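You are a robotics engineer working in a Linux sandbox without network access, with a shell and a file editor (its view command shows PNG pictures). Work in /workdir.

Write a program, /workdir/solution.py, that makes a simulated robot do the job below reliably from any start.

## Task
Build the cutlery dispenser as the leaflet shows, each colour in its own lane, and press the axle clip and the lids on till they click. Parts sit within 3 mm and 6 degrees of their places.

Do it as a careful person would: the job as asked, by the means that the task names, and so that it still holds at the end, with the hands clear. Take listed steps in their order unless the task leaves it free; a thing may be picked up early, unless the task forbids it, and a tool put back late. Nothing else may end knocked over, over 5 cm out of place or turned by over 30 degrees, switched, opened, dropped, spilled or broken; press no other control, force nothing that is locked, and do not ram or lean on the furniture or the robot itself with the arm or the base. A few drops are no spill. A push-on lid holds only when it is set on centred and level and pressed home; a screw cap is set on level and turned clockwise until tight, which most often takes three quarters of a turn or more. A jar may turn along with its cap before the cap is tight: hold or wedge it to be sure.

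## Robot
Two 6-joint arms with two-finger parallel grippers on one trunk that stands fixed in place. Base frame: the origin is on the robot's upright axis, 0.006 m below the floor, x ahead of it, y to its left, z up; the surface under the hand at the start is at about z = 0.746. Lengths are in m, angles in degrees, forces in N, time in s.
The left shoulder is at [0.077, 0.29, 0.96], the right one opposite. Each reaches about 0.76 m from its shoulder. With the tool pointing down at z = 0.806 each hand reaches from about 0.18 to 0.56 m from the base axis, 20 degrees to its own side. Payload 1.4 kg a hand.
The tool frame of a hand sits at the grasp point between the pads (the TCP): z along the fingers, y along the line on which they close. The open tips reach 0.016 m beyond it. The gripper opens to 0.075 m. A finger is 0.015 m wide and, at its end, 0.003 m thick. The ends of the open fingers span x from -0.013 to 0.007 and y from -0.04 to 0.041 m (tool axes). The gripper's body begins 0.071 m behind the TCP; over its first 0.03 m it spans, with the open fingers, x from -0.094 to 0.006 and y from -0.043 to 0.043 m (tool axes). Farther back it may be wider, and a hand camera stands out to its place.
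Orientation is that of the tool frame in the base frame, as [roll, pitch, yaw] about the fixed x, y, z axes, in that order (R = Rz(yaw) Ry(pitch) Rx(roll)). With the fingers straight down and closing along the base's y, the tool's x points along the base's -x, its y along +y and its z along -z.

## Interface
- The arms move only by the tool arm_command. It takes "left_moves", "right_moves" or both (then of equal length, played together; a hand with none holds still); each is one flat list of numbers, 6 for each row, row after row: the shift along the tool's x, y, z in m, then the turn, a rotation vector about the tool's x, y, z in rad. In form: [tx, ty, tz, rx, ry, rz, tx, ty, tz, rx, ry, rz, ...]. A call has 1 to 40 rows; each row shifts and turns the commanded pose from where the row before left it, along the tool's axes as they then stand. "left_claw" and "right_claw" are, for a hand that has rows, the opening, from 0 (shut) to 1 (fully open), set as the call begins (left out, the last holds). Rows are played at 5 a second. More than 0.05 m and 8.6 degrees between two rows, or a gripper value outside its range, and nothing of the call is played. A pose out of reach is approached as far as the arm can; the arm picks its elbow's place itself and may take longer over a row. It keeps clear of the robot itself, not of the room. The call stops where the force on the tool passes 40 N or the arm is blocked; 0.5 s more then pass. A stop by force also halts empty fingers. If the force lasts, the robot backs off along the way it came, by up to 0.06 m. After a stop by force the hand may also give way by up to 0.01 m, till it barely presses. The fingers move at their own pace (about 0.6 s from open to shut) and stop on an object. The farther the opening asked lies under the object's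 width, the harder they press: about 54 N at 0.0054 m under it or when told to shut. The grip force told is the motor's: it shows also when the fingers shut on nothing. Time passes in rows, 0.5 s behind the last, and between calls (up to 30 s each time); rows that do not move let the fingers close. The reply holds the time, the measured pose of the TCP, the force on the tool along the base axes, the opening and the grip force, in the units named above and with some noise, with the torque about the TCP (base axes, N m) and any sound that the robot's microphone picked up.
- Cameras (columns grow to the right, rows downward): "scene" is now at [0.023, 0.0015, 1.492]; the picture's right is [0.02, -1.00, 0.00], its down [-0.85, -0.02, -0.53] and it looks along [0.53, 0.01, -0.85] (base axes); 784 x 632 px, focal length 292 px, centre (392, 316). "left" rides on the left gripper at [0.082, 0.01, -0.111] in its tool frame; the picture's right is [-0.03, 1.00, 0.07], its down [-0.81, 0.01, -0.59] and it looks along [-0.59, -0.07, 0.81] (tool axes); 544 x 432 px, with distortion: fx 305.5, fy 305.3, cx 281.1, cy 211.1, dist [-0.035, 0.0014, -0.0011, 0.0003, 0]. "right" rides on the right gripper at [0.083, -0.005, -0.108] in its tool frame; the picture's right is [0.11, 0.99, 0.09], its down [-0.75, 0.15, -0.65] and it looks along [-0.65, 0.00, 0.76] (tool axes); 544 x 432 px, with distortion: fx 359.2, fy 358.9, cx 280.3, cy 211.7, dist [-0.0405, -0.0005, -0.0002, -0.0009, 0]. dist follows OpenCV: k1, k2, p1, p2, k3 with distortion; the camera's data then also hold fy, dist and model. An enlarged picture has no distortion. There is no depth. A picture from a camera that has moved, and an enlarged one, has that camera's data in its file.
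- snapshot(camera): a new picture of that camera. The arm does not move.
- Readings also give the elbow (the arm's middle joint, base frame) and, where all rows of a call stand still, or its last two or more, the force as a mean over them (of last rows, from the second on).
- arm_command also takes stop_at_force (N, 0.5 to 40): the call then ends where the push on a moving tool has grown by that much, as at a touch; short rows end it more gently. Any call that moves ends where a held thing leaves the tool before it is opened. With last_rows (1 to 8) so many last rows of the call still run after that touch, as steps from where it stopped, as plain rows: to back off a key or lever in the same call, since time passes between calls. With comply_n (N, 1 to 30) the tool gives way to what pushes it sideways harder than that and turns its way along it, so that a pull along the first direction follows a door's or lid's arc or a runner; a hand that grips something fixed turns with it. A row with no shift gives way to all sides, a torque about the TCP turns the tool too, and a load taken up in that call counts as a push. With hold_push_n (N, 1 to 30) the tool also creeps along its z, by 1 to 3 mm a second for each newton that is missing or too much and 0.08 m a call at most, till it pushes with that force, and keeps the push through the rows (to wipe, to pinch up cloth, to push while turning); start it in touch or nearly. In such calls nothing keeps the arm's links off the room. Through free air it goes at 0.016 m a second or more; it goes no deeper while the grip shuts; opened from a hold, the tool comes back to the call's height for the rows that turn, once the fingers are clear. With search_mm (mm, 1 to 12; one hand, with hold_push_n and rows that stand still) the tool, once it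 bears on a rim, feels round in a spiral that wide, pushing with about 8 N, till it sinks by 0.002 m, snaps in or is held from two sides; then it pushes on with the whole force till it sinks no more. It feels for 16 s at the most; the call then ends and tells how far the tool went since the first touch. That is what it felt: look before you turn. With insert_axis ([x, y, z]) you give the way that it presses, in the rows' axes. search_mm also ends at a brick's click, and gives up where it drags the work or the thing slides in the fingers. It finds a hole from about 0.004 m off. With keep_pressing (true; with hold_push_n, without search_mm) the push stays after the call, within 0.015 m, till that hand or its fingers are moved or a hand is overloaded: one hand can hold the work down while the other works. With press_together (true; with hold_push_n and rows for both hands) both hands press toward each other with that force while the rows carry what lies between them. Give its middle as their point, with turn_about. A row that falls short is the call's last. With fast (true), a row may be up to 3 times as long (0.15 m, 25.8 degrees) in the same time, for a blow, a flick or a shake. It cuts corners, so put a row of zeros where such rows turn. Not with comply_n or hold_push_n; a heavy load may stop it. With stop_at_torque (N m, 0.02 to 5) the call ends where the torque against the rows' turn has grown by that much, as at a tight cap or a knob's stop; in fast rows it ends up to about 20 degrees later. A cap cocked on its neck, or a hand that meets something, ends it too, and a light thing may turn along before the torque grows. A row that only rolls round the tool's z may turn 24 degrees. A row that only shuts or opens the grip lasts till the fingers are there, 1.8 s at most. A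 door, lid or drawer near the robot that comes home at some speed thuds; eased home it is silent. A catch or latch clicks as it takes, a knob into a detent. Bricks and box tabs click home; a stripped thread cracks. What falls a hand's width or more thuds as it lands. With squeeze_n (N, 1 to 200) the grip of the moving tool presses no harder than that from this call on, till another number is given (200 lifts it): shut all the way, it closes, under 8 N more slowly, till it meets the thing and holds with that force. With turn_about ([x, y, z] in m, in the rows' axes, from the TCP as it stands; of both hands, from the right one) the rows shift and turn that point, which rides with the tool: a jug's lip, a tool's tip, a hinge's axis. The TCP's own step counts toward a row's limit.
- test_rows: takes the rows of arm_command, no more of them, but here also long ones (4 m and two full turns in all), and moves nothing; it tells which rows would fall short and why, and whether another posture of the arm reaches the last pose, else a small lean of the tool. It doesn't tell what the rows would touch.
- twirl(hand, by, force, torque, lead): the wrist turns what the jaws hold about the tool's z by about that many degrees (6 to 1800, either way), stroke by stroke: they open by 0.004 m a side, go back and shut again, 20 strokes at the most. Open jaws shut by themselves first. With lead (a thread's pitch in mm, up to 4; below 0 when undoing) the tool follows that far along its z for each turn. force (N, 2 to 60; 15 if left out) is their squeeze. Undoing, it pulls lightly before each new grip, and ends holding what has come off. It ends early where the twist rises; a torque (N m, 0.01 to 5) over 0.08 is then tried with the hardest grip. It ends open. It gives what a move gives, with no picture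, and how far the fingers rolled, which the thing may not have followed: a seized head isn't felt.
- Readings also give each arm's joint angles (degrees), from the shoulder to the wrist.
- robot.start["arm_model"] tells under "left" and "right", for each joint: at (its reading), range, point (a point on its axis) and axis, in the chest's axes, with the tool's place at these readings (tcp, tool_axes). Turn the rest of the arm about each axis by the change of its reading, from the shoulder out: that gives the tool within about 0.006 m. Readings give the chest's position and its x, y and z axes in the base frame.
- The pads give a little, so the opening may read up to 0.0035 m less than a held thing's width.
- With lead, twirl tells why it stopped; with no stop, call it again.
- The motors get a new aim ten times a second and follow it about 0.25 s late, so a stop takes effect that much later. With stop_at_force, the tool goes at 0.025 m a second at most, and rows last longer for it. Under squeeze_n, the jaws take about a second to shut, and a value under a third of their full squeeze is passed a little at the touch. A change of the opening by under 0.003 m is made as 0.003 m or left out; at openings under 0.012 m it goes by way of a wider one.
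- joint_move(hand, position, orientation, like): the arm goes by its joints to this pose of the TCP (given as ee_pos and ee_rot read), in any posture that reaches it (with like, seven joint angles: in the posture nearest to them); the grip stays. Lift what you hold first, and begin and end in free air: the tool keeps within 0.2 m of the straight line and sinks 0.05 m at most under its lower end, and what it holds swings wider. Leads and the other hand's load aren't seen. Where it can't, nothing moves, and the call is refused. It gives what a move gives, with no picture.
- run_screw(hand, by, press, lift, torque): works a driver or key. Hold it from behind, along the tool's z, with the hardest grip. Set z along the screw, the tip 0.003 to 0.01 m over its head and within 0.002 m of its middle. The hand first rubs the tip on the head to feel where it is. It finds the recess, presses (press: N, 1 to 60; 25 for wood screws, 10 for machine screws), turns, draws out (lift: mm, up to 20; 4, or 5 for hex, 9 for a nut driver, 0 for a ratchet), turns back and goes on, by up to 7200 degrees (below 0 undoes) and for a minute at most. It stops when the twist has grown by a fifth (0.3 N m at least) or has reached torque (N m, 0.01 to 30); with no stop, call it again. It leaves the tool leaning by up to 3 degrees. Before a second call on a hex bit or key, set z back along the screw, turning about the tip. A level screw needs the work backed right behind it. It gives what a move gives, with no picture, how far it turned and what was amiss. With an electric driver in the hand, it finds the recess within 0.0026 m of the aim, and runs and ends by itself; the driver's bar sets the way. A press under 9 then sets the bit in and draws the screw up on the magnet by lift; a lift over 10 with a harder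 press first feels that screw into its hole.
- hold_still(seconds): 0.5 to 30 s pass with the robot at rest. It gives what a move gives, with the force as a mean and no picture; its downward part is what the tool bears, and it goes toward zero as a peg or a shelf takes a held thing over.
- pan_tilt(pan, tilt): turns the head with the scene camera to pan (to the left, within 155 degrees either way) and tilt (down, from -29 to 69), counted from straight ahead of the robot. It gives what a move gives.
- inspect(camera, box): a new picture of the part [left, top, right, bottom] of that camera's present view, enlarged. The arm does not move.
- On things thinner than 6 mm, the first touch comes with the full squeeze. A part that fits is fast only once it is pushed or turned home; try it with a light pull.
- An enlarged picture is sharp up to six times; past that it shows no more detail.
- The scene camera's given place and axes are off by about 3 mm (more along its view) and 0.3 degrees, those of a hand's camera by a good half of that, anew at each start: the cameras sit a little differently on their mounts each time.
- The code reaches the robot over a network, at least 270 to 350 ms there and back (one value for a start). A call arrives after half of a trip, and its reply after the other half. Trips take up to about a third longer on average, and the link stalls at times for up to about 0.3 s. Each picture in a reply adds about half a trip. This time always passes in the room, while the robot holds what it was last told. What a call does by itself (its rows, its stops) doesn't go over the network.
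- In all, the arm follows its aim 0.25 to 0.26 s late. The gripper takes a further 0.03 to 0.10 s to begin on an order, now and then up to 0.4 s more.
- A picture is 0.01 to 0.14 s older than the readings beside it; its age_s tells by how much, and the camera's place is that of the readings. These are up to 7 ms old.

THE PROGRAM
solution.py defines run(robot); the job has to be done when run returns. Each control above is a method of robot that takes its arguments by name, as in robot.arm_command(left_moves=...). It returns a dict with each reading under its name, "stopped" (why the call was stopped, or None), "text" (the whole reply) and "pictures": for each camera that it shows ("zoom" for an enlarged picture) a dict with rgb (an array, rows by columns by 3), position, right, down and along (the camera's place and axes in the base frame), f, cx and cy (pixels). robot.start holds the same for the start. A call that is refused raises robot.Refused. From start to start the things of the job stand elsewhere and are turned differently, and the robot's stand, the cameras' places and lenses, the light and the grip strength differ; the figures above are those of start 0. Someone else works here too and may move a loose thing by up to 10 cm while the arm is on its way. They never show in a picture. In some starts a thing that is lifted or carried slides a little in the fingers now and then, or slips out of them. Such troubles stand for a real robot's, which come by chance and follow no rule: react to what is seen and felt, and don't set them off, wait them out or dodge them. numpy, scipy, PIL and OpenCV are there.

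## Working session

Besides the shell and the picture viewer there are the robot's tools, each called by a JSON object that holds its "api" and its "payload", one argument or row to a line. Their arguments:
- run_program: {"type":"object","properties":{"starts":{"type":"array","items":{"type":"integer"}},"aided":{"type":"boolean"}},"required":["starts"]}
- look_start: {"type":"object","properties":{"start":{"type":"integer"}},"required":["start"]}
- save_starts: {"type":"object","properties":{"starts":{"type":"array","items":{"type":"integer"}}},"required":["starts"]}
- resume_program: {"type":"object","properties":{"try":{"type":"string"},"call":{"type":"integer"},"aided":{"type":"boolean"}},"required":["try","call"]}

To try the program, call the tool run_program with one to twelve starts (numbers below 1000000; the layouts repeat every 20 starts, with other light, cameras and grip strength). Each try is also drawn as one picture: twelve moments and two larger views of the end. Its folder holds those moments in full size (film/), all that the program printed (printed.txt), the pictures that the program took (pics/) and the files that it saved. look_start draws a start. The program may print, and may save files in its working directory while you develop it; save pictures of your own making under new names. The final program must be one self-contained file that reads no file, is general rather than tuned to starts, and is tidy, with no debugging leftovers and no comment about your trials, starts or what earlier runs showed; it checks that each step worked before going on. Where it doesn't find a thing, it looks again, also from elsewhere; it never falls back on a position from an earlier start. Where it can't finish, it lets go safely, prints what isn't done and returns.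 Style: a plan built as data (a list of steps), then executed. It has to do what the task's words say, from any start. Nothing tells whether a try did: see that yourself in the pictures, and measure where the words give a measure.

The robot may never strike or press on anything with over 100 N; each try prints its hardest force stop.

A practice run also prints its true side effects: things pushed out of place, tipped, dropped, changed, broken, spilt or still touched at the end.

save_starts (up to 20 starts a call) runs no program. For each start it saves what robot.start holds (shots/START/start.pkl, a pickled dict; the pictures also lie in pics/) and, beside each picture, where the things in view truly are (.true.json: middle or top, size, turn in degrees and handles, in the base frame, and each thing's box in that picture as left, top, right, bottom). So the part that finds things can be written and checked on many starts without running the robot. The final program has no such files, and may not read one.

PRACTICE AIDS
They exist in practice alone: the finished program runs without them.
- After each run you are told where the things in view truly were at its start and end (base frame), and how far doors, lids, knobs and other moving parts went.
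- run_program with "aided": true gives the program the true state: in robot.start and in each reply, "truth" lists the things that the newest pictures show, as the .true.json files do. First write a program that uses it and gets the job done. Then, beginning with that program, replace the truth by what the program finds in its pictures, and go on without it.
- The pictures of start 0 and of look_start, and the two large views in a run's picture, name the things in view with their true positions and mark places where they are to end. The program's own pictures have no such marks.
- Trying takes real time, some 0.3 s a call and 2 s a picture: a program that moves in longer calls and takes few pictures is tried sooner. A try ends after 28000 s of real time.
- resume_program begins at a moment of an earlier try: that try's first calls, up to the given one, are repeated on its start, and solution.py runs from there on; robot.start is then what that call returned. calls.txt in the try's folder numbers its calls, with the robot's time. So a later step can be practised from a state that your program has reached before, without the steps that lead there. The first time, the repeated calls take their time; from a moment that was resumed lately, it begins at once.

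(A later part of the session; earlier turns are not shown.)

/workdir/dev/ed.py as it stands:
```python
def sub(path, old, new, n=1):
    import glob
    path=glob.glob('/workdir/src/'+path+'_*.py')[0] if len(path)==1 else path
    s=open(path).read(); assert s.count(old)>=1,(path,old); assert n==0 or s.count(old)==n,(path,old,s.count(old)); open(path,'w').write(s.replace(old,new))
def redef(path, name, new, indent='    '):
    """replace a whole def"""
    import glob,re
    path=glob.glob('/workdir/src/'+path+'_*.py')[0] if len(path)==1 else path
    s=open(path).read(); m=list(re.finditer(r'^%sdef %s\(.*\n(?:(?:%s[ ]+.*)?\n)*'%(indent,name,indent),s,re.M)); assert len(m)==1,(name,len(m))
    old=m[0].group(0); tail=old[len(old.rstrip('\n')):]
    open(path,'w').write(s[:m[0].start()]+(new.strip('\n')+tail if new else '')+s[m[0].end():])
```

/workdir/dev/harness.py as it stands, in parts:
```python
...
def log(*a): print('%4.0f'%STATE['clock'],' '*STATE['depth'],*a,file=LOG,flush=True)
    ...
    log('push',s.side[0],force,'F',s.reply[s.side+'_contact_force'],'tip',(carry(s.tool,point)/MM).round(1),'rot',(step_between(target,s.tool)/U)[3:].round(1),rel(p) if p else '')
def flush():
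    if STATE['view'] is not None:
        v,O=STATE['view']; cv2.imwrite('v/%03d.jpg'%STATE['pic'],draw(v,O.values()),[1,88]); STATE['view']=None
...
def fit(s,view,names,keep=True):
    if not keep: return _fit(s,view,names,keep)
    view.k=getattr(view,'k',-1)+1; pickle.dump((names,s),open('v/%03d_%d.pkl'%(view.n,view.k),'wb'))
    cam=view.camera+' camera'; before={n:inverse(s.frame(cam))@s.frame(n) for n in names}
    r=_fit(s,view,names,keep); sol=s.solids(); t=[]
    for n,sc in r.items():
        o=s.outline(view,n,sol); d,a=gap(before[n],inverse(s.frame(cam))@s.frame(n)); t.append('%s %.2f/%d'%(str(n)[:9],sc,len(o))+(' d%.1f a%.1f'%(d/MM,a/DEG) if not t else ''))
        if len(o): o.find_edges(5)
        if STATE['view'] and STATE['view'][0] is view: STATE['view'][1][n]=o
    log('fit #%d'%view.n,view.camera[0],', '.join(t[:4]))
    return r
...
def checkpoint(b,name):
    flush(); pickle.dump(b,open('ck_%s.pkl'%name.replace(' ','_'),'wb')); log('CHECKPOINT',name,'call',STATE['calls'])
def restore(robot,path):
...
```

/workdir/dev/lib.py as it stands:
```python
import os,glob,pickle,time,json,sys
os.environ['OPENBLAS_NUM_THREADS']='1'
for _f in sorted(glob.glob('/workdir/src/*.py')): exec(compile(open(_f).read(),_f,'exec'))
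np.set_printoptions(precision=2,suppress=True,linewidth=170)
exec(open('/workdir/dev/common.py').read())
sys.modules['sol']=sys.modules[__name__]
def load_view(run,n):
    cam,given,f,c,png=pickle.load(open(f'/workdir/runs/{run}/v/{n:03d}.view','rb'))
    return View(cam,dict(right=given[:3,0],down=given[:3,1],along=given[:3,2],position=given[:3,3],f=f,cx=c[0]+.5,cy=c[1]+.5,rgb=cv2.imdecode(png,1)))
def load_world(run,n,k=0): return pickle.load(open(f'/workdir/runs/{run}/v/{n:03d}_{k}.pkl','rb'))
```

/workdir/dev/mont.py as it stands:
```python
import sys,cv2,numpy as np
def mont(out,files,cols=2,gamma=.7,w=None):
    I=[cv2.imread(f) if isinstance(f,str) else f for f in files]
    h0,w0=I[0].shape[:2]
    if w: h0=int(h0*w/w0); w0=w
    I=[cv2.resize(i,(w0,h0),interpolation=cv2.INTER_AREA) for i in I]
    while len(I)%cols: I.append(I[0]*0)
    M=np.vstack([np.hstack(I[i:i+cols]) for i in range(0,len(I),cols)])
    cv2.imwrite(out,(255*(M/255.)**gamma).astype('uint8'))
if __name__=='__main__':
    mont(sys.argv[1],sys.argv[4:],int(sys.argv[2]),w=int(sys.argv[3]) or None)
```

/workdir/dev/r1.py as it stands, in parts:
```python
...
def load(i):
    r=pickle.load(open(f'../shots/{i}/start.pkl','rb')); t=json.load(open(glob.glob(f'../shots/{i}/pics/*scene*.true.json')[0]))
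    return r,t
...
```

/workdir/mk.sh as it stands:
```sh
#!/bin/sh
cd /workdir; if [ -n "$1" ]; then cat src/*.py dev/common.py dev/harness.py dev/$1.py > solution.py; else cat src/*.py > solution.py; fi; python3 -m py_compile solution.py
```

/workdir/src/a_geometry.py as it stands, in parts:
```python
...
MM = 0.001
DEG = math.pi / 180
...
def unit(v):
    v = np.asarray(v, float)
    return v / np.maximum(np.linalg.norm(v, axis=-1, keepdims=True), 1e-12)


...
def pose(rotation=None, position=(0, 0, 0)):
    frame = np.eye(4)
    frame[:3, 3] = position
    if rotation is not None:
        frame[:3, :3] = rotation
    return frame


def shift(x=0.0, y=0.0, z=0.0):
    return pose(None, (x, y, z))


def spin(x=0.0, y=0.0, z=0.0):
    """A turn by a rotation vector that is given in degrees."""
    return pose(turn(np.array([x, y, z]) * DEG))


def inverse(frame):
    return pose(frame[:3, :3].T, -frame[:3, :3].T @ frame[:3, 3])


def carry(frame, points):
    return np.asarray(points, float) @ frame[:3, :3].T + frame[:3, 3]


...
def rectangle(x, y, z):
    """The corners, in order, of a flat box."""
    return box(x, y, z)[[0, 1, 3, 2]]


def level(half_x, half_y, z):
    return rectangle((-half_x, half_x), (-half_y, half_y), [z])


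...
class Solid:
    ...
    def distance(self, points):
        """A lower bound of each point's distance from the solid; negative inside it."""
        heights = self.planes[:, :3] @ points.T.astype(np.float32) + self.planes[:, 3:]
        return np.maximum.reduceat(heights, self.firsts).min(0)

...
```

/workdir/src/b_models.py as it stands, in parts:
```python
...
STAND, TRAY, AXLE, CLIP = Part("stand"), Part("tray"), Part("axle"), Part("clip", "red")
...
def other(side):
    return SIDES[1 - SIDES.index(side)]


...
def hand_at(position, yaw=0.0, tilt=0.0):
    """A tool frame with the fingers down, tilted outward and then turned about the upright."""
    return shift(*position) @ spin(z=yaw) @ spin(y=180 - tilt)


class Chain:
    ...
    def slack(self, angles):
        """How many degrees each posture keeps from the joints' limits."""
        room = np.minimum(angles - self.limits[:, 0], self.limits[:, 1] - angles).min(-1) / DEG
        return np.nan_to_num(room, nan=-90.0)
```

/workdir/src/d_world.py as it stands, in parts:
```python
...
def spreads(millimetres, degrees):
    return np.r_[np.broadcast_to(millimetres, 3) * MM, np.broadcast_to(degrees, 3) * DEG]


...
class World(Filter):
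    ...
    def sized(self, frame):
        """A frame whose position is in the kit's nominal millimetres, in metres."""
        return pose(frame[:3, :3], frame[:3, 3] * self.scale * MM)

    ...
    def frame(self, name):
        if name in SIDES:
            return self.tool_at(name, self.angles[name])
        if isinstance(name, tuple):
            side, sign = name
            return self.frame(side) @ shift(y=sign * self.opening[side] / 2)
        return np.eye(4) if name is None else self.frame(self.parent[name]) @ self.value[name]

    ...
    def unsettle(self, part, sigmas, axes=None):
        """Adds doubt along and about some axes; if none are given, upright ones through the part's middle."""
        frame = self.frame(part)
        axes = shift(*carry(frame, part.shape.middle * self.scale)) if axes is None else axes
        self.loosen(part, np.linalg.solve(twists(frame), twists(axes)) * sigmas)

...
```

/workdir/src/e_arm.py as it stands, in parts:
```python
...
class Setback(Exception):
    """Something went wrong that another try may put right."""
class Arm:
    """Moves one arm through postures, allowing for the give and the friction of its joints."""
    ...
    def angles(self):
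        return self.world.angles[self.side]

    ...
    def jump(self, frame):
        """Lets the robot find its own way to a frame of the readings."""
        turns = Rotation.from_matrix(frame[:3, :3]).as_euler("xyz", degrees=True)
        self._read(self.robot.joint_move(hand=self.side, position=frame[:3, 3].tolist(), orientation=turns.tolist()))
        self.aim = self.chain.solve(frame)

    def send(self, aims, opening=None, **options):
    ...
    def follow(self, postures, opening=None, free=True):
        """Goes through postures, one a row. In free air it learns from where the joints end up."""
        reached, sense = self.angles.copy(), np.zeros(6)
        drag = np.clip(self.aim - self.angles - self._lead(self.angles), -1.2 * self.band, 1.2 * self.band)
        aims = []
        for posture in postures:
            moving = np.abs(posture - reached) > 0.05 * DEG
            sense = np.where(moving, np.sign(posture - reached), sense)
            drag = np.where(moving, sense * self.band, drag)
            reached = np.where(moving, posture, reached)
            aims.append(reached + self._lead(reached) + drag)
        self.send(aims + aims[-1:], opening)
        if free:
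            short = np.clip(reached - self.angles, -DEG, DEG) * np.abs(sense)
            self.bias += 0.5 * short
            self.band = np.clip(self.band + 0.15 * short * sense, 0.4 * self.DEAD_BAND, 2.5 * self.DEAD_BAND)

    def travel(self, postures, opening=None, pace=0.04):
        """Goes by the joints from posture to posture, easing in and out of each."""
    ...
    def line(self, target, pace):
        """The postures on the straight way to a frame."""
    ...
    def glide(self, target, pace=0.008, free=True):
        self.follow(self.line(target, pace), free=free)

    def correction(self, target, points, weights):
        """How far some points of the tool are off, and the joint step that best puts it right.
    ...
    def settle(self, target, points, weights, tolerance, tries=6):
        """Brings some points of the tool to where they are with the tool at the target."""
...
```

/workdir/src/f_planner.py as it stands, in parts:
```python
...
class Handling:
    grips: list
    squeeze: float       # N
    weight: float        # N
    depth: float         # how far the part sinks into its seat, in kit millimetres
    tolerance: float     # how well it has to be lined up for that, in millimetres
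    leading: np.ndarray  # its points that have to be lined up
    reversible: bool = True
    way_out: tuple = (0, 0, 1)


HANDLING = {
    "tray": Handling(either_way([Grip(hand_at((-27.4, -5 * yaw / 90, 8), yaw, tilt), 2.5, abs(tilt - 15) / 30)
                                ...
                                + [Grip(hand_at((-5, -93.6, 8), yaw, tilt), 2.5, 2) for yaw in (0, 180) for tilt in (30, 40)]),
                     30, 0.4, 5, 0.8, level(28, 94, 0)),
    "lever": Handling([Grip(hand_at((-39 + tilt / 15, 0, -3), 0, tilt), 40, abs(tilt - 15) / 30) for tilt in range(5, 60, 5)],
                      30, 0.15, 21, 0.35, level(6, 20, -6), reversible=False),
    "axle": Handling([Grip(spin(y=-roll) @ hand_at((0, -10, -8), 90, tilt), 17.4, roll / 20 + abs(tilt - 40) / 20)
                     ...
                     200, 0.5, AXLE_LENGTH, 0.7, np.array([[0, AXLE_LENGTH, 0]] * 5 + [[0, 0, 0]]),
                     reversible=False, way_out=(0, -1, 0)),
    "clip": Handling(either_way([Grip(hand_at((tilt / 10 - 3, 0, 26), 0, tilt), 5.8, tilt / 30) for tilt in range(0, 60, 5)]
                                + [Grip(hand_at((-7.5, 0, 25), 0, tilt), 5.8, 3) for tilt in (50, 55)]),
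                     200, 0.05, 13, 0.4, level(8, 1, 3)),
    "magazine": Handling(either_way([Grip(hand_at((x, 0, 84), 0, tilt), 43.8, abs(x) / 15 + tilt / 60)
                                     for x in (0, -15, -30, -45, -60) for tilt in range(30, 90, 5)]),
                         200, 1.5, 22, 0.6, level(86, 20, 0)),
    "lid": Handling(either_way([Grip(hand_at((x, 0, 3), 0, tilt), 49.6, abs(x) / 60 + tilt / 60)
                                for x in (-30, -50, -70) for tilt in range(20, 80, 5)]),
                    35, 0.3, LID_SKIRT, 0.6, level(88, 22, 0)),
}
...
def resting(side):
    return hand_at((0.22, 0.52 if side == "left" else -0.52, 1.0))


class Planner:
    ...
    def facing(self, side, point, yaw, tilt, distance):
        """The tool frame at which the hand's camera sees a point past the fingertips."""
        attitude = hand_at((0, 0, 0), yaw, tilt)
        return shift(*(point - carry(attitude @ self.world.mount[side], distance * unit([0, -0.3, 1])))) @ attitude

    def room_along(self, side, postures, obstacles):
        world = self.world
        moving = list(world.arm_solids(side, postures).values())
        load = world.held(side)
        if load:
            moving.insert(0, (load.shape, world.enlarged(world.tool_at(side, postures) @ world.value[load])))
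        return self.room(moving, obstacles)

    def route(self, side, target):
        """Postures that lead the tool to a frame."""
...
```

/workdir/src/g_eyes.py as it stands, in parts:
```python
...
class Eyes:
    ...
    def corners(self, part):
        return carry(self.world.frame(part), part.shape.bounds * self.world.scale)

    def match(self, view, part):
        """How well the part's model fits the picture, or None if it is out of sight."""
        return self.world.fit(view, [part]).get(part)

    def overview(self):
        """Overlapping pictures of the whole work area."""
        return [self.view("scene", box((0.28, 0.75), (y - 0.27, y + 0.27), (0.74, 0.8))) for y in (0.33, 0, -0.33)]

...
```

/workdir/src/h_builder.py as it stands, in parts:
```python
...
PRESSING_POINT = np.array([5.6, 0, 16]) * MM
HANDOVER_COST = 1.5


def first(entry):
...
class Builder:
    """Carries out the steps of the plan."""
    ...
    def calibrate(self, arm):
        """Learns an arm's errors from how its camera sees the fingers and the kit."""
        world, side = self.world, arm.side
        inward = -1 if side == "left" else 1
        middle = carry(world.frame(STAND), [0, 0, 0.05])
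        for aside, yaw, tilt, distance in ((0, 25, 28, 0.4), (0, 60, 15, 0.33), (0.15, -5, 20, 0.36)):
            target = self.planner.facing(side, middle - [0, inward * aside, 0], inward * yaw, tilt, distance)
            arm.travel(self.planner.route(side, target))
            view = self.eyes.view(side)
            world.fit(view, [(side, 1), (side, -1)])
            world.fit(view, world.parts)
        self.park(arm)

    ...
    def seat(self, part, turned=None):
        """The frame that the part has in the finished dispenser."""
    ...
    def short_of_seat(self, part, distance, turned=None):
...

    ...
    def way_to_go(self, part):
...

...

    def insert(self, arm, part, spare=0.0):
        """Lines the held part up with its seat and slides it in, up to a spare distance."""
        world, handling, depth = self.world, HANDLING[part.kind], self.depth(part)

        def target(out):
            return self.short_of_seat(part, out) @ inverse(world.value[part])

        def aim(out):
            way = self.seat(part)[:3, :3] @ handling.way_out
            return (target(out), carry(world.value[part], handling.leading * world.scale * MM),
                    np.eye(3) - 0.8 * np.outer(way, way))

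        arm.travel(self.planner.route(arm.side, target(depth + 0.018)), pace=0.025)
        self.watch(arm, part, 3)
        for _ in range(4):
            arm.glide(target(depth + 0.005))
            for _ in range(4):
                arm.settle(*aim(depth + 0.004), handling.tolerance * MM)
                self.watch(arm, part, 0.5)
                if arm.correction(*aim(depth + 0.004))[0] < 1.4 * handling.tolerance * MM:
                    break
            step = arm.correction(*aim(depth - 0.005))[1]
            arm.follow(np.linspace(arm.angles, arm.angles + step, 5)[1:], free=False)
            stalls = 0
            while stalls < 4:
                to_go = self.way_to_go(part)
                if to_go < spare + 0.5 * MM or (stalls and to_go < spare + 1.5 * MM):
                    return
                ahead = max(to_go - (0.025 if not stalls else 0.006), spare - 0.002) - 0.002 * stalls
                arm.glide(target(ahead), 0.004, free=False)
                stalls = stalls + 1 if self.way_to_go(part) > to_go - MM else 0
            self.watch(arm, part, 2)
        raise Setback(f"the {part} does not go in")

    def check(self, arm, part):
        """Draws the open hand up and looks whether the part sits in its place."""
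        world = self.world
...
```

```bash
cd /workdir && awk '$1>=194 && $1<=218' runs/015_start22/log.txt | grep 'fit #.* l ' | sed 's/  */ /g'; cd dev; cat > v1.py <<'EOF'
from lib import *
from mont import mont
run=sys.argv[1]; cols=int(sys.argv[2]); w=int(sys.argv[3]); ims=[]
for a in sys.argv[4:]:
    raw=a.endswith('r'); n=int(a.rstrip('r'))
    ims.append((255*(load_view(run,n).rgb[...,::-1]/255.)**.7).astype('uint8') if raw else cv2.imread(f'../runs/{run}/v/{n:03d}.jpg'))
mont('../tmp/m.jpg',ims,cols,1,w)
EOF
python3 v1.py 015_start22 2 640 49r 49 51r 51
```

```text
 194 fit #49 l stand 0.83/699 d0.4 a0.0, tray 0.89/95
 194 fit #49 l green lev 0.87/97 d0.0 a0.0
 208 fit #51 l stand 0.84/663 d2.4 a0.3, tray 0.89/93
 208 fit #51 l green lev 0.75/100 d1.1 a1.1
 217 fit #53 l stand 0.82/693 d2.0 a0.2, tray 0.89/92
 217 fit #53 l green lev 0.78/99 d0.6 a0.5
```

View /workdir/tmp/m.jpg

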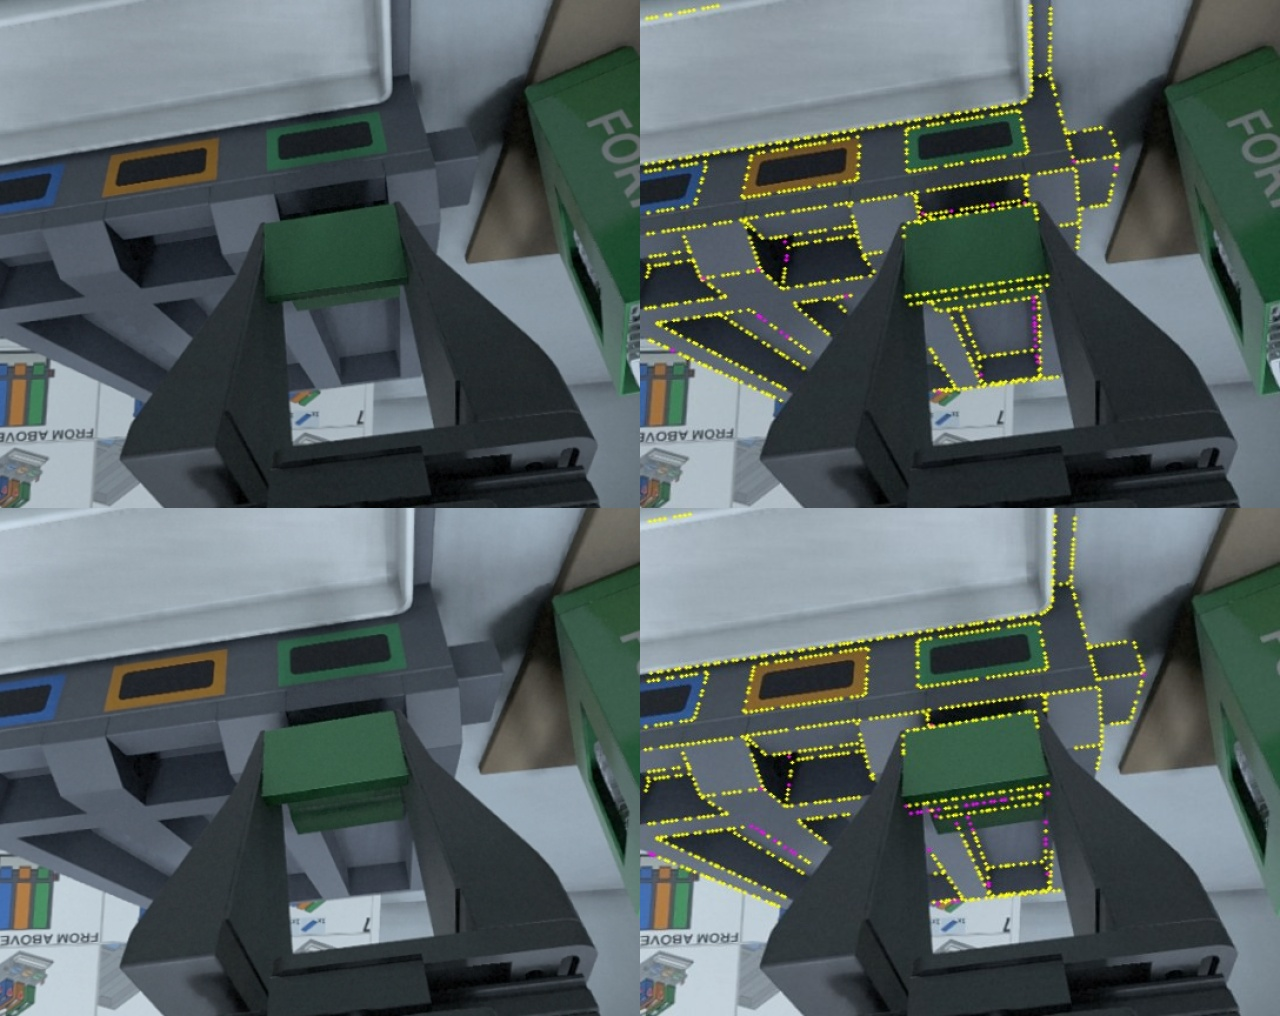

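```bash
cd /workdir && python3 - <<'EOF'
exec(open('dev/ed.py').read())
sub('e','''        self.send(aims + aims[-1:], opening)
        if free:
            short = np.clip(reached - self.angles, -DEG, DEG) * np.abs(sense)
            self.bias += 0.5 * short
            self.band = np.clip(self.band + 0.15 * short * sense, 0.4 * self.DEAD_BAND, 2.5 * self.DEAD_BAND)''',
'''        far = np.abs(reached - self.angles).max() > 10 * DEG
        self.send(aims + aims[-1:], opening)
        if free:
            short = np.clip(reached - self.angles, -DEG, DEG) * np.abs(sense)
            self.bias += (0.5 if far else 0.3) * short
            self.band += (0.15 if far else 0.3) * short * sense
            self.band = np.clip(self.band, 0.3 * self.DEAD_BAND, 2.5 * self.DEAD_BAND)''')
redef('f','facing','''
    def viewpoint(self, side, point, yaw, tilt, distance):
        """A free tool frame from which the hand's camera sees a point, about from that way and distance."""
        world, obstacles = self.world, self.obstacles(side)
        changes = itertools.product(range(-4, 5), range(-1, 6), range(-1, 4))
        for aside, flatter, farther in sorted(changes, key=np.linalg.norm):
            attitude = hand_at((0, 0, 0), yaw + 12 * aside, tilt + 10 * flatter)
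            seen = carry(attitude @ world.mount[side], (distance + 0.05 * farther) * unit([0, -0.3, 1]))
            tool = shift(*(point - seen)) @ attitude
            posture = world.posture(side, tool)
            if world.chain[side].slack(posture) > 6 and self.room_along(side, posture[None], obstacles) >= self.ENOUGH:
                return tool
        raise Setback(f"the {side} hand finds no place to look from")
''')
sub('h','self.planner.facing(','self.planner.viewpoint(')
sub('f','''    reversible: bool = True
''','''    entry: tuple = (shift(z=4), shift(z=-2), shift(z=-5))  # its frames on the way in, from where it meets the seat
    reversible: bool = True
''')
sub('f','''                      30, 0.15, 21, 0.35, level(6, 20, -6), reversible=False),''','''                      200, 0.15, 21, 0.9, level(6, 20, -6), ONE_END_FIRST, reversible=False),''')
sub('f','''HANDLING = {''','''# A lever's slot has sharp edges: one end dips in, leans on its wall and so guides the other.
ONE_END_FIRST = tuple(shift(x, y, z) @ spin(x=-roll) for x, y, z, roll in (
    (-3, -0.5, 8, 10), (-3, -0.5, 0.5, 10), (-2.5, 5, 0.5, 9), (-2, 4, -3, 4), (-1, 3, -7, 1)))

HANDLING = {''')
sub('f','''                     reversible=False, way_out=(0, -1, 0)),''','''                     (shift(y=-4), shift(y=3), shift(y=8)), reversible=False, way_out=(0, -1, 0)),''')
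sub('f','30, 0.4, 5, 0.8,','30, 0.4, 5, 1.2,')
sub('f','200, 0.05, 13, 0.4,','200, 0.05, 13, 0.7,')
sub('f','200, 1.5, 22, 0.6,','200, 1.5, 22, 1.0,')
sub('f','LID_SKIRT, 0.6,','LID_SKIRT, 0.7,')
sub('g','''    def overview(self''','''    def rematch(self, view, part, sigmas, axes=None):
        """Matches a part that has most likely stayed where it was, but may have moved by that much."""
        world = self.world
        before = world.value, world.covariance.copy()
        stayed = self.match(view, part)
        if stayed is None:
            return None
        after, (world.value, world.covariance) = (world.value, world.covariance), before
        world.unsettle(part, sigmas, axes)
        moved = self.match(view, part) or 0
        if moved > max(stayed + 0.04, world.GOOD_MATCH):
            return moved
        world.value, world.covariance = after
        return stayed

    def overview(self''')
redef('h','watch','''
    def watch(self, arm, part):
        """Looks at the held part, which may have slid in the fingers, and at where it is to go."""
        world = self.world
        world.unsettle(part, SLID / 15, arm.tool)
        world.unsettle(STAND, spreads((0.3, 0.3, 0.05), (0.01, 0.01, 0.05)))
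        built = [known for known in world.parts if STAND in (known, world.parent[known])]
        leading = carry(world.frame(part), HANDLING[part.kind].leading * world.scale * MM)
        for camera, points in ((arm.side, leading[:1] if part == AXLE else None), ("scene", self.eyes.corners(part))):
            view = self.eyes.view(camera, points)
            world.fit(view, built)
            self.eyes.rematch(view, part, SLID, arm.tool)
''')
sub('h','HANDOVER_COST = 1.5\n','HANDOVER_COST = 1.5\nSLID = spreads((4, 0.4, 4), (0.7, 7, 0.7))\n')
redef('h','insert','''
    def insert(self, arm, part, spare=0.0):
        """Lines the held part up with its seat and slides it in, up to a spare distance."""
        world, handling, depth = self.world, HANDLING[part.kind], self.depth(part)

        def target(out, offset=pose()):
            return self.short_of_seat(part, out) @ world.sized(offset) @ inverse(world.value[part])

        def aim():
            way = self.seat(part)[:3, :3] @ handling.way_out
            return (target(depth, handling.entry[0]), carry(world.value[part], handling.leading * world.scale * MM),
                    np.eye(3) - 0.65 * np.outer(way, way))

        arm.travel(self.planner.route(arm.side, target(depth + 0.014, handling.entry[0])), pace=0.025)
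        for _ in range(4):
            self.watch(arm, part)
            arm.glide(aim()[0], 0.005)
            for _ in range(3):
                self.watch(arm, part)
                if arm.correction(*aim())[0] < 1.3 * handling.tolerance * MM:
                    break
                arm.settle(*aim(), handling.tolerance * MM)
            for offset in handling.entry[1:]:
                arm.glide(target(depth, offset), 0.003, free=False)
            stalls = 0
            while stalls < 3:
                to_go = self.way_to_go(part)
                if to_go < spare + 0.5 * MM or (stalls and to_go < spare + 1.5 * MM):
                    return
                stride = 0.005 + 0.002 * stalls if stalls else np.clip(depth - to_go, 0.004, 0.007 + depth / 15)
                arm.glide(target(max(to_go - stride, spare - 0.002 * (1 + stalls))), 0.004, free=False)
                stalls = stalls + 1 if self.way_to_go(part) > to_go - max(MM, 0.3 * min(stride, to_go)) else 0
            self.watch(arm, part)
            arm.glide(target(depth + 0.01, handling.entry[0]) if part != AXLE else target(depth + 0.014), free=False)
        raise Setback(f"the {part} does not go in")
''')
sub('dev/harness.py','''def flush():''','''MOVES=[]
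_follow=Arm.follow
def follow(s,postures,opening=None,free=True):
    q0,a0,b0,c0=s.angles.copy(),s.aim.copy(),s.band.copy(),s.bias.copy(); _follow(s,postures,opening,free)
    MOVES.append((s.side,free,q0,a0,np.array(postures),s.aim.copy(),s.angles.copy(),b0,c0))
Arm.follow=follow
def flush():''')
sub('dev/harness.py',"    flush(); pickle.dump(b,","    flush(); pickle.dump(MOVES,open('moves.pkl','wb')); pickle.dump(b,")
sub('dev/harness.py',"    log('fit #%d'","    if t: log('fit #%d'")
EOF
./mk.sh try1
```

```text
(no output)
```

{"api": "run_program", "payload": {
  "starts": [22,20],
  "aided": true
}}

```text
start 22: the program ran to its end; ended at 347 s after 214 calls; force stops 0; side effects: dispenser lever blue is still touched; picture: runs/016_start22/film.png
truly, at the start (base frame, m): dispenser stand middle [0.554, 0.014, 0.772], turned -81.0 degrees; catch tray middle [0.342, -0.284, 0.752], turned 87.0 degrees; green lever middle [0.356, 0.379, 0.758], turned -100.0 degrees; green magazine middle [0.535, 0.222, 0.798], turned -60.0 degrees; orange lever middle [0.375, 0.195, 0.758], turned -84.0 degrees; orange magazine middle [0.517, 0.383, 0.798], turned -74.0 degrees; blue lever middle [0.365, 0.255, 0.758], turned -74.0 degrees; blue magazine middle [0.523, 0.303, 0.798], turned -70.0 degrees; lever axle middle [0.408, -0.317, 0.758], turned 177.0 degrees; green magazine lid middle [0.547, -0.323, 0.749], turned -84.0 degrees; orange magazine lid middle [0.536, -0.247, 0.749], turned 99.0 degrees; blue magazine lid middle [0.543, -0.415, 0.749], turned 89.0 degrees; axle clip middle [0.337, -0.405, 0.763], turned 97.0 degrees; axle board middle [0.474, -0.32, 0.746], turned -93.0 degrees; magazine board middle [0.479, 0.29, 0.74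], turned -84.0 degrees
truly, at the end (base frame, m): dispenser stand middle [0.554, 0.014, 0.772], turned -81.0 degrees; catch tray middle [0.438, -0.015, 0.751], turned 99.0 degrees; green lever middle [0.468, 0.06, 0.808], turned -81.0 degrees; green magazine middle [0.535, 0.222, 0.798], turned -60.0 degrees; orange lever middle [0.479, -0.008, 0.808], turned -81.0 degrees; orange magazine middle [0.517, 0.383, 0.798], turned -74.0 degrees; blue lever middle [0.488, -0.075, 0.849], turned -81.0 degrees; blue magazine middle [0.523, 0.303, 0.798], turned -70.0 degrees; lever axle middle [0.408, -0.317, 0.758], turned 177.0 degrees; green magazine lid middle [0.547, -0.323, 0.749], turned -84.0 degrees; orange magazine lid middle [0.536, -0.247, 0.749], turned 99.0 degrees; blue magazine lid middle [0.543, -0.415, 0.749], turned 89.0 degrees; axle clip middle [0.337, -0.405, 0.763], turned 97.0 degrees; axle board middle [0.474, -0.32, 0.746], turned -93.0 degrees; magazine board middle [0.479, 0.29, 0.74], turned -84.0 degrees; cutlery dispenser leaflet middle [0.858, -0.103, 0.864], turned -102.0 degrees
truly, parts that move: brown carton left bottom flap turns from 90 (shut) to 0 (open) degrees: 0 at the start, 0 to 0 on the way, 0 at the end; brown carton front bottom flap turns from 90 (shut) to 0 (open) degrees: 0 at the start, 0 to 0 on the way, 0 at the end
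the blue lever does not go in

start 20: the program ran to its end; ended at 481 s after 310 calls; force stops 0; side effects: the hand isn't clear of dispenser lever blue; picture: runs/016_start20/film.png
truly, at the start (base frame, m): dispenser stand middle [0.579, -0.052, 0.784], turned -93.0 degrees; catch tray middle [0.344, -0.275, 0.765], turned 91.0 degrees; green lever middle [0.366, 0.265, 0.772], turned -90.0 degrees; green magazine middle [0.535, 0.403, 0.808], turned 76.0 degrees; orange lever middle [0.382, 0.351, 0.772], turned -120.0 degrees; orange magazine middle [0.533, 0.329, 0.808], turned -97.0 degrees; blue lever middle [0.39, 0.439, 0.772], turned -97.0 degrees; blue magazine middle [0.519, 0.236, 0.808], turned 73.0 degrees; lever axle middle [0.406, -0.303, 0.771], turned 0.0 degrees; green magazine lid middle [0.529, -0.303, 0.762], turned -98.0 degrees; orange magazine lid middle [0.522, -0.218, 0.762], turned -91.0 degrees; blue magazine lid middle [0.511, -0.371, 0.762], turned -95.0 degrees; axle clip middle [0.328, -0.403, 0.775], turned 96.0 degrees; axle board middle [0.467, -0.303, 0.759], turned -90.0 degrees; magazine board middle [0.483, 0.328, 0.755], turned -101.0 degrees
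truly, at the end (base frame, m): dispenser stand middle [0.579, -0.052, 0.784], turned -93.0 degrees; catch tray middle [0.472, -0.054, 0.764], turned 87.0 degrees; green lever middle [0.511, 0.006, 0.817], turned -94.0 degrees; green magazine middle [0.539, 0.405, 0.808], turned 75.0 degrees; orange lever middle [0.507, -0.057, 0.817], turned -94.0 degrees; orange magazine middle [0.536, 0.331, 0.808], turned -98.0 degrees; blue lever middle [0.504, -0.121, 0.817], turned -93.0 degrees; blue magazine middle [0.521, 0.238, 0.808], turned 73.0 degrees; lever axle middle [0.406, -0.303, 0.771], turned 0.0 degrees; green magazine lid middle [0.529, -0.303, 0.762], turned -98.0 degrees; orange magazine lid middle [0.522, -0.218, 0.762], turned -91.0 degrees; blue magazine lid middle [0.511, -0.371, 0.762], turned -95.0 degrees; axle clip middle [0.328, -0.403, 0.775], turned 96.0 degrees; axle board middle [0.467, -0.303, 0.759], turned -90.0 degrees; cutlery dispenser leaflet middle [0.885, -0.001, 0.879], turned -105.0 degrees
no grip serves for the axle
```

```bash
cd /workdir && cat > lg <<'EOF'
#!/bin/bash
# lg run from to [pattern to drop]
awk -v a=$2 -v b=$3 '$1>=a && $1<=b' /workdir/runs/$1/log.txt | sed -E 's/ +/ /g; s/\[ /[/g; s/ \]/]/g; s/dq (\[[^]]*\] )?//; s/\. / /g; s/\.\]/]/g; s/-0([] ])/0\1/g' | { if [ "$E" = 1 ]; then cat; else sed -E 's/err \[[^]]*\] //'; fi; } | grep -Ev "${4:-^$}" | cut -c1-${W:-170}
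EOF
chmod +x lg; for s in 22 20; do ./lg 016_start$s 0 9999 | grep -E 'insert|SEATED|pick'; done; ./lg 016_start22 255 312 'fit #'
```

```text
 65 pick right tray grip([-27 -5 8] z[0 0.26 -0.97] c0.0)
 83 insert right tray
 104 SEATED tray True [-1.1 -0.7 -0.4 -0.3 0.8 -0.2] true [-0.5 -0.6 1.2 0 0 0]
 112 pick left green lever grip([-38 0 -3] z[0.34 0 -0.94] c0.2)
 125 insert left green lever
 153 SEATED green lever True [-0.3 0.1 0.1 0.1 -0.1 -0.2] true [0.3 0 1.2 0 0 0]
 161 pick right orange lever grip([-36 0 -3] z[0.71 0 -0.71] c1.0)
 182 insert right orange lever
 209 SEATED orange lever True [0.1 -0.2 -1.4 0.2 1 0.1] true [0.6 -0.1 1.3 0 0 0]
 218 pick left blue lever grip([-37 0 -3] z[0.5 0 -0.87] c0.5)
 232 insert left blue lever
 70 pick right tray grip([-27 -5 8] z[0 0.26 -0.97] c0.0)
 91 insert right tray
 115 SEATED tray True [1.5 1 -0.1 0 0.1 0.3] true [2.3 1.5 0.4 0 0 0]
 123 pick left green lever grip([-38 0 -3] z[0.34 0 -0.94] c0.2)
 138 insert left green lever
 217 SEATED green lever True [-1 -0.2 0.6 0.2 0.1 -0.8] true [0.6 -0.1 1 0 0 -1]
 217 pick left orange lever grip([-37 0 -3] z[0.5 0 -0.87] c0.5)
 244 insert left orange lever
 378 SEATED orange lever True [-0.3 -0.1 -0.4 0.1 -0.5 -0.4] true [-0.1 0 1 0 0 -1]
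 378 pick left blue lever grip([-36 0 -3] z[0.71 0 -0.71] c1.0)
 398 insert left blue lever
 480 SEATED blue lever True [0 -0.1 -0.5 0.3 0 0.4] true [0.3 -0.6 1 0 0 0]
 256 mv l 4 F [-5 6 0] [2.1 -2.1 22.1 -2.1 -0.6 -0.2]
 257 mv l 2 F [-4 6 0] [2.1 -2.7 22.6 -0.8 -0.5 -0.1]
 259 mv l 2 F [-3 5 1] [1.7 -2.3 22.2 -0.5 -0.9 0.1]
 260 mv l 3 F [0 -2 5] [3.6 -4 22.2 -1 -1.2 0.2]
 260 watch [3.1 -4.5 22.3 -1 -1 0.2] sd [1 0.7 1 0.4 1.1 0.9]
 263 mv l 3 F [5 -5 0] [-4.2 -0.6 33 -9.2 0.2 -0.1]
 263 watch [-4.7 -0.9 31.6 -9.1 0.6 -0.1] sd [1 0.7 1 0.4 1.1 0.8]
 266 mv l 1 F [3 -5 0] [-5.6 0.5 21.3 -9.4 0.5 -0.2]
 266 watch [-5.9 -0.1 21.1 -9.4 0.6 -0.2] sd [1 0.7 1 0.4 1 0.8]
 269 mv l 2 F [2 -4 -2] [-4.5 -0.4 24.2 -9.7 0.3 0]
 270 mv l 2 F [3 -4 -1] [-3.5 0.7 25.7 -9.4 -0.1 -0.1]
 272 mv l 2 F [1 -2 -2] [-3.7 -0.5 27.4 -9.8 0 -0.2]
 273 mv l 2 F [2 -3 -1] [-2.3 -1.6 34.9 -10.5 -0.5 0]
 274 mv l 2 F [-1 -1 1] [-2.2 -1.7 33.5 -10.3 -0.5 -0.2]
 276 mv l 2 F [-2 1 0] [-2.4 0.2 29.5 -9.8 -0.3 0.1]
 276 settled 1.08
 276 watch [-1.7 -0.1 30.4 -9.9 -0.2 0.2] sd [0.9 0.7 0.9 0.4 1 0.8]
 279 mv l 2 F [-2 2 1] [-3.7 2.2 28 -9.4 0.3 0.2]
 280 mv l 2 F [1 0 -1] [-4.4 0.5 28.8 -9.8 0.6 0]
 282 mv l 2 F [2 -3 -1] [-2.8 -1.2 30.1 -10.3 0.1 0]
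 282 settled 0.80
 282 watch [-3.4 -1 29.2 -10.1 0.4 0] sd [0.9 0.7 0.9 0.4 1 0.8]
 285 mv l 3 F [-1 1 1] [-3.3 -1.1 21.8 -10 0.2 0]
 286 mv l 3 F [3 -5 -1] [-3.1 2.1 22 -9.3 0.1 -0.3]
 288 mv l 5 F [-5 6 -1] [3.5 1.3 22.9 -5.2 -0.5 0.2]
 290 mv l 4 F [-4 6 0] [5 -1.3 22 -2.3 -1.2 -0.1]
 292 mv l 2 F [-4 6 0] [3.5 -3.6 21.7 -0.6 -0.7 0]
 293 mv l 3 F [5 -5 1] [3.4 -3.4 22.6 -0.8 -0.8 0]
 295 mv l 3 F [2 0 3] [3.1 -3.3 21.4 -0.7 -0.7 0]
 295 watch [3.9 -3.1 22 -0.7 -0.7 0.1] sd [0.9 0.6 0.9 0.4 1 0.8]
 298 mv l 4 F [3 -5 0] [-3.8 -3.3 42.3 -10 -0.2 -0.3]
 298 watch [-4.8 -3.7 40.7 -9.9 0.2 -0.4] sd [0.9 0.6 0.9 0.4 1 0.8]
 301 mv l 3 F [0 -1 1] [-2.6 -2.4 32.5 -10.5 -0.1 0]
 301 watch [-2 -2.9 33.6 -10.5 -0.2 0.1] sd [0.9 0.6 0.9 0.3 1 0.8]
 304 mv l 2 F [-2 1 1] [-3.6 0.3 26.2 -9.6 0.3 0.2]
 305 mv l 2 F [1 -1 0] [-3.4 2.1 27.2 -9.2 0.2 0.3]
 307 mv l 2 F [3 -4 0] [-1.6 -0.5 31.7 -10 -0.2 0.1]
 308 mv l 2 F [5 -5 0] [-2.1 -0.8 31.6 -10.1 0 0]
 310 mv l 2 F [2 -4 -1] [-3.8 -1.4 30.7 -10.2 0.5 -0.2]
 311 mv l 2 F [2 -2 -1] [-3.4 -0.5 30.8 -9.8 0.3 -0.4]
 311 settled 0.42
 311 watch [-4.2 -0.4 29.4 -9.7 0.6 -0.4] sd [0.9 0.6 0.9 0.3 1 0.8]
```

```bash
cd /workdir/dev && cat > mv.py <<'EOF'
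from lib import *
import matplotlib; matplotlib.use('Agg'); import matplotlib.pyplot as P
EOF
python3 mv.py 2>&1 | tail -1; cat > mv.py <<'EOF'
from lib import *
rows=[]
for run in sys.argv[1:]:
    M=pickle.load(open(f'../runs/{run}/moves.pkl','rb')); M=[m for m in M if m[0]=='left' and m[1]]; ims=[]
    for j in range(6):
        im=np.full((300,260,3),255,np.uint8); X=lambda d:int(130+np.sign(d)*min(np.sqrt(abs(d))*55,125)); Y=lambda e:int(150-e*60)
        for e in(-2,-1,0,1,2): cv2.line(im,(0,Y(e)),(260,Y(e)),(200,200,200))
        for d in(-4,-1,-.25,0,.25,1,4): cv2.line(im,(X(d),0),(X(d),300),(200,200,200))
        cv2.rectangle(im,(0,0),(259,299),(0,0,0))
        for side,free,q0,a0,ps,a,q,b,c in M:
            cv2.circle(im,(X((q-q0)[j]/DEG),Y((a-q)[j]/DEG)),2,(0,0,255) if q[0]<-20*DEG else (255,0,0),-1)
        ims.append(im)
    rows.append(np.hstack(ims))
cv2.imwrite('../tmp/m.png',np.vstack(rows))
EOF
python3 mv.py 016_start22 016_start20; cd ..;  E=1 ./lg 016_start22 262 300 'fit #|watch|settled' | cut -c1-60
```

```text
ModuleNotFoundError: No module named 'matplotlib'
 263 mv l 3 err [-0.1 -1.1 0.6 -0.4 -0.3 0] F [5 -5 0] [-4.2
 266 mv l 1 err [-0.1 -0.7 -0.5 0.4 0.1 0.1] F [3 -5 0] [-5.
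 269 mv l 2 err [0.1 -0.6 0 0.1 0.3 0] F [2 -4 -2] [-4.5 -0.
 270 mv l 2 err [0 -0.4 -0.1 0 -0.1 0.1] F [3 -4 -1] [-3.5 0
 272 mv l 2 err [0 -0.3 0.1 0 0.2 0.1] F [1 -2 -2] [-3.7 -0.
 273 mv l 2 err [0.1 0.5 -0.1 0.1 0.1 -0.2] F [2 -3 -1] [-2.
 274 mv l 2 err [-0.1 0.3 0 0.1 -0.1 0] F [-1 -1 1] [-2.2 -1
 276 mv l 2 err [0 -0.1 0 0 -0.3 0] F [-2 1 0] [-2.4 0.2 29.
 279 mv l 2 err [0 0 -0.1 -0.4 -0.2 0] F [-2 2 1] [-3.7 2.2 
 280 mv l 2 err [0 -0.1 0 -0.4 0.2 0] F [1 0 -1] [-4.4 0.5 2
 282 mv l 2 err [0 0.1 -0.1 0.3 -0.1 0] F [2 -3 -1] [-2.8 -1
 285 mv l 3 err [-0.2 -0.2 0.3 -0.2 0.2 0.1] F [-1 1 1] [-3.
 286 mv l 3 err [0.1 -0.2 0.3 0.2 0.3 0.1] F [3 -5 -1] [-3.1
 288 mv l 5 err [0.1 0 0.5 0.8 0.3 0.1] F [-5 6 -1] [3.5 1.3
 290 mv l 4 err [0.2 0.4 0.2 1.3 -0.2 0.4] F [-4 6 0] [5 -1.
 292 mv l 2 err [0 -0.4 1.4 0 -0.2 0] F [-4 6 0] [3.5 -3.6 2
 293 mv l 3 err [0 0.1 1.3 -0.2 -0.2 0.1] F [5 -5 1] [3.4 -3
 295 mv l 3 err [0 0 1.4 -0.5 -0.2 0.1] F [2 0 3] [3.1 -3.3 
 298 mv l 4 err [0.1 -0.3 1 -0.6 -0.1 0.1] F [3 -5 0] [-3.8 
```

View /workdir/tmp/m.png

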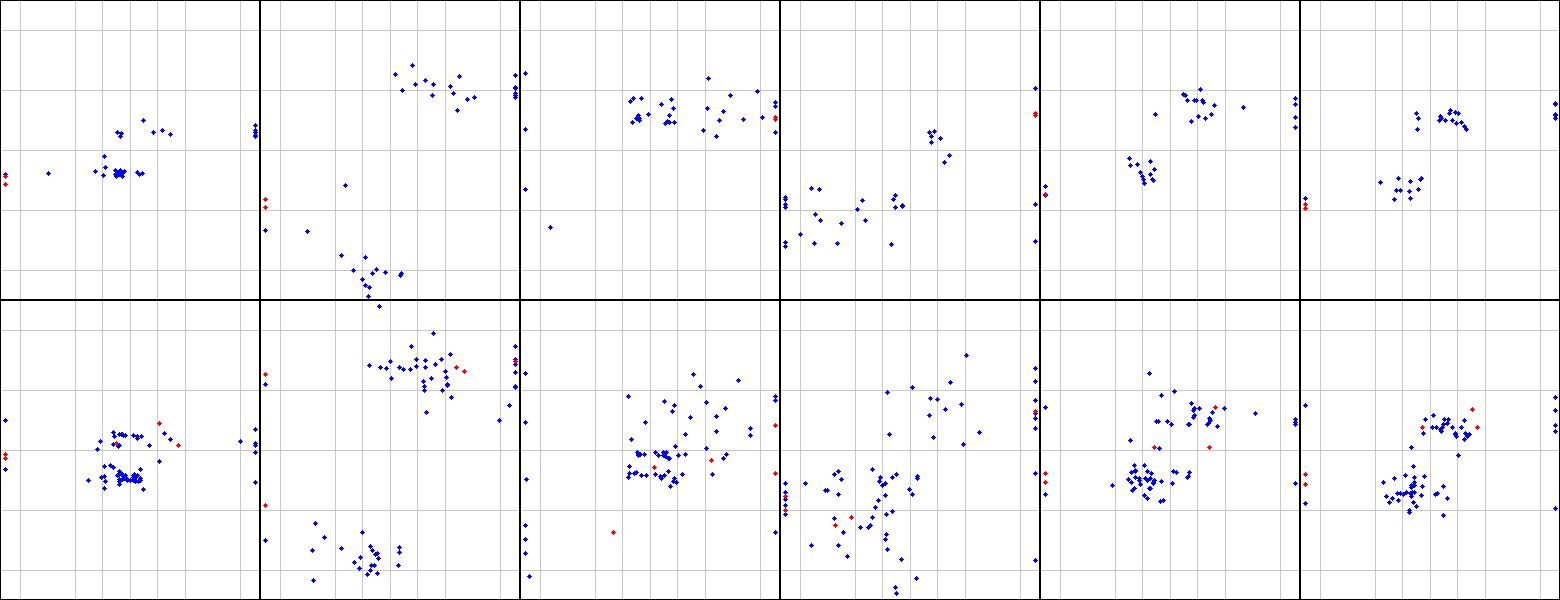

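```bash
cd /workdir && cat > dev/fric.py <<'EOF'
def run(robot):
    b=STATE['b']=Builder(robot); L,R=b.arms['left'],b.arms['right']; out=[]; rng=np.random.default_rng(1)
    R.jump(resting('right'))
    for f in (hand_at((0.5,-0.05,0.95),-10,55),hand_at((0.38,0.1,0.93),0,20)):
        L.jump(f); a0=L.aim.copy(); D=[]
        def go(a,n=1):
            L.send(list(np.linspace(L.aim,a,n+1)[1:])+[a]); D.append((a.copy(),L.angles.copy(),n))
        for d in np.r_[np.arange(0,3,.15),np.arange(3,-3,-.15)]: go(a0+d*DEG)
        for d in np.r_[np.arange(-3,5,.5),np.arange(5,-4,-.5)]: go(a0+d*DEG)
        for k in range(70): go(a0+np.clip((L.aim-a0)/DEG*.8+rng.normal(size=6)*2.2,-5,5)*DEG,int(rng.choice([1,2,5])))
        out.append(D)
    pickle.dump(out,open('fric.pkl','wb'))
EOF
./mk.sh fric
```

```text
(no output)
```

{"api": "run_program", "payload": {
  "starts": [22,20]
}}

```text
start 22: the program ran to its end; ended at 458 s after 331 calls; force stops 0; side effects: none; picture: runs/017_start22/film.png
truly, at the start (base frame, m): dispenser stand middle [0.554, 0.014, 0.772], turned -81.0 degrees; catch tray middle [0.342, -0.284, 0.752], turned 87.0 degrees; green lever middle [0.356, 0.379, 0.758], turned -100.0 degrees; green magazine middle [0.535, 0.222, 0.798], turned -60.0 degrees; orange lever middle [0.375, 0.195, 0.758], turned -84.0 degrees; orange magazine middle [0.517, 0.383, 0.798], turned -74.0 degrees; blue lever middle [0.365, 0.255, 0.758], turned -74.0 degrees; blue magazine middle [0.523, 0.303, 0.798], turned -70.0 degrees; lever axle middle [0.408, -0.317, 0.758], turned 177.0 degrees; green magazine lid middle [0.547, -0.323, 0.749], turned -84.0 degrees; orange magazine lid middle [0.536, -0.247, 0.749], turned 99.0 degrees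; blue magazine lid middle [0.543, -0.415, 0.749], turned 89.0 degrees; axle clip middle [0.337, -0.405, 0.763], turned 97.0 degrees; axle board middle [0.474, -0.32, 0.746], turned -93.0 degrees; magazine board middle [0.479, 0.29, 0.74], turned -84.0 degrees
truly, at the end (base frame, m): dispenser stand middle [0.554, 0.014, 0.772], turned -81.0 degrees; catch tray middle [0.342, -0.284, 0.752], turned 87.0 degrees; green lever middle [0.356, 0.379, 0.758], turned -100.0 degrees; green magazine middle [0.535, 0.222, 0.798], turned -60.0 degrees; orange lever middle [0.375, 0.195, 0.758], turned -84.0 degrees; orange magazine middle [0.517, 0.383, 0.798], turned -74.0 degrees; blue lever middle [0.365, 0.255, 0.758], turned -74.0 degrees; blue magazine middle [0.523, 0.303, 0.798], turned -70.0 degrees; lever axle middle [0.408, -0.317, 0.758], turned 177.0 degrees; green magazine lid middle [0.547, -0.323, 0.749], turned -84.0 degrees; orange magazine lid middle [0.536, -0.247, 0.749], turned 99.0 degrees; blue magazine lid middle [0.543, -0.415, 0.749], turned 89.0 degrees; axle clip middle [0.337, -0.405, 0.763], turned 97.0 degrees; magazine board middle [0.479, 0.29, 0.74], turned -84.0 degrees; axle board middle [0.474, -0.32, 0.746], turned -93.0 degrees

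start 20: the program ran to its end; ended at 479 s after 331 calls; force stops 0; side effects: none; picture: runs/017_start20/film.png
truly, at the start (base frame, m): dispenser stand middle [0.579, -0.052, 0.784], turned -93.0 degrees; catch tray middle [0.344, -0.275, 0.765], turned 91.0 degrees; green lever middle [0.366, 0.265, 0.772], turned -90.0 degrees; green magazine middle [0.535, 0.403, 0.808], turned 76.0 degrees; orange lever middle [0.382, 0.351, 0.772], turned -120.0 degrees; orange magazine middle [0.533, 0.329, 0.808], turned -97.0 degrees; blue lever middle [0.39, 0.439, 0.772], turned -97.0 degrees; blue magazine middle [0.519, 0.236, 0.808], turned 73.0 degrees; lever axle middle [0.406, -0.303, 0.771], turned 0.0 degrees; green magazine lid middle [0.529, -0.303, 0.762], turned -98.0 degrees; orange magazine lid middle [0.522, -0.218, 0.762], turned -91.0 degrees; blue magazine lid middle [0.511, -0.371, 0.762], turned -95.0 degrees; axle clip middle [0.328, -0.403, 0.775], turned 96.0 degrees; axle board middle [0.467, -0.303, 0.759], turned -90.0 degrees; magazine board middle [0.483, 0.328, 0.755], turned -101.0 degrees
truly, at the end (base frame, m): dispenser stand middle [0.579, -0.052, 0.784], turned -93.0 degrees; catch tray middle [0.344, -0.275, 0.765], turned 91.0 degrees; green lever middle [0.366, 0.265, 0.772], turned -90.0 degrees; green magazine middle [0.535, 0.403, 0.808], turned 76.0 degrees; orange lever middle [0.382, 0.351, 0.772], turned -120.0 degrees; orange magazine middle [0.533, 0.329, 0.808], turned -97.0 degrees; blue lever middle [0.39, 0.439, 0.772], turned -97.0 degrees; blue magazine middle [0.519, 0.236, 0.808], turned 73.0 degrees; lever axle middle [0.406, -0.303, 0.771], turned 0.0 degrees; green magazine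 lid middle [0.529, -0.303, 0.762], turned -98.0 degrees; orange magazine lid middle [0.522, -0.218, 0.762], turned -91.0 degrees; blue magazine lid middle [0.511, -0.371, 0.762], turned -95.0 degrees; axle clip middle [0.328, -0.403, 0.775], turned 96.0 degrees; magazine board middle [0.483, 0.328, 0.755], turned -101.0 degrees; axle board middle [0.467, -0.303, 0.759], turned -90.0 degrees
```

```bash
cd /workdir/dev && cat > fr.py <<'EOF'
from lib import *
rows=[]
for run in sorted(glob.glob('../runs/017*')):
  for D in pickle.load(open(f'{run}/fric.pkl','rb')):
    A=np.array([d[0] for d in D])/DEG; Q=np.array([d[1] for d in D])/DEG; N=[d[2] for d in D]; ims=[]
    for j in range(6):
        im=np.full((260,260,3),255,np.uint8); X=lambda d:int(130+np.clip(d*(25 if j in(1,2,3) else 50),-128,128)); Y=lambda e:int(130-e*(50 if j in(1,2,3) else 100))
        for e in range(-5,6): cv2.line(im,(0,Y(e)),(260,Y(e)),(210,210,210)); cv2.line(im,(X(e),0),(X(e),300),(210,210,210))
        cv2.rectangle(im,(0,0),(259,259),(0,0,0))
        for k in range(1,len(A)): cv2.circle(im,(X(A[k,j]-Q[k-1,j]),Y(A[k,j]-Q[k,j])),2,(0,0,255) if k<60 else (0,160,0) if k<94 else (255,0,0) if N[k]<5 else (0,0,0),-1)
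        ims.append(im)
    rows.append(np.hstack(ims))
cv2.imwrite('../tmp/m.png',np.vstack(rows))
EOF
python3 fr.py
```

```text
(no output)
```

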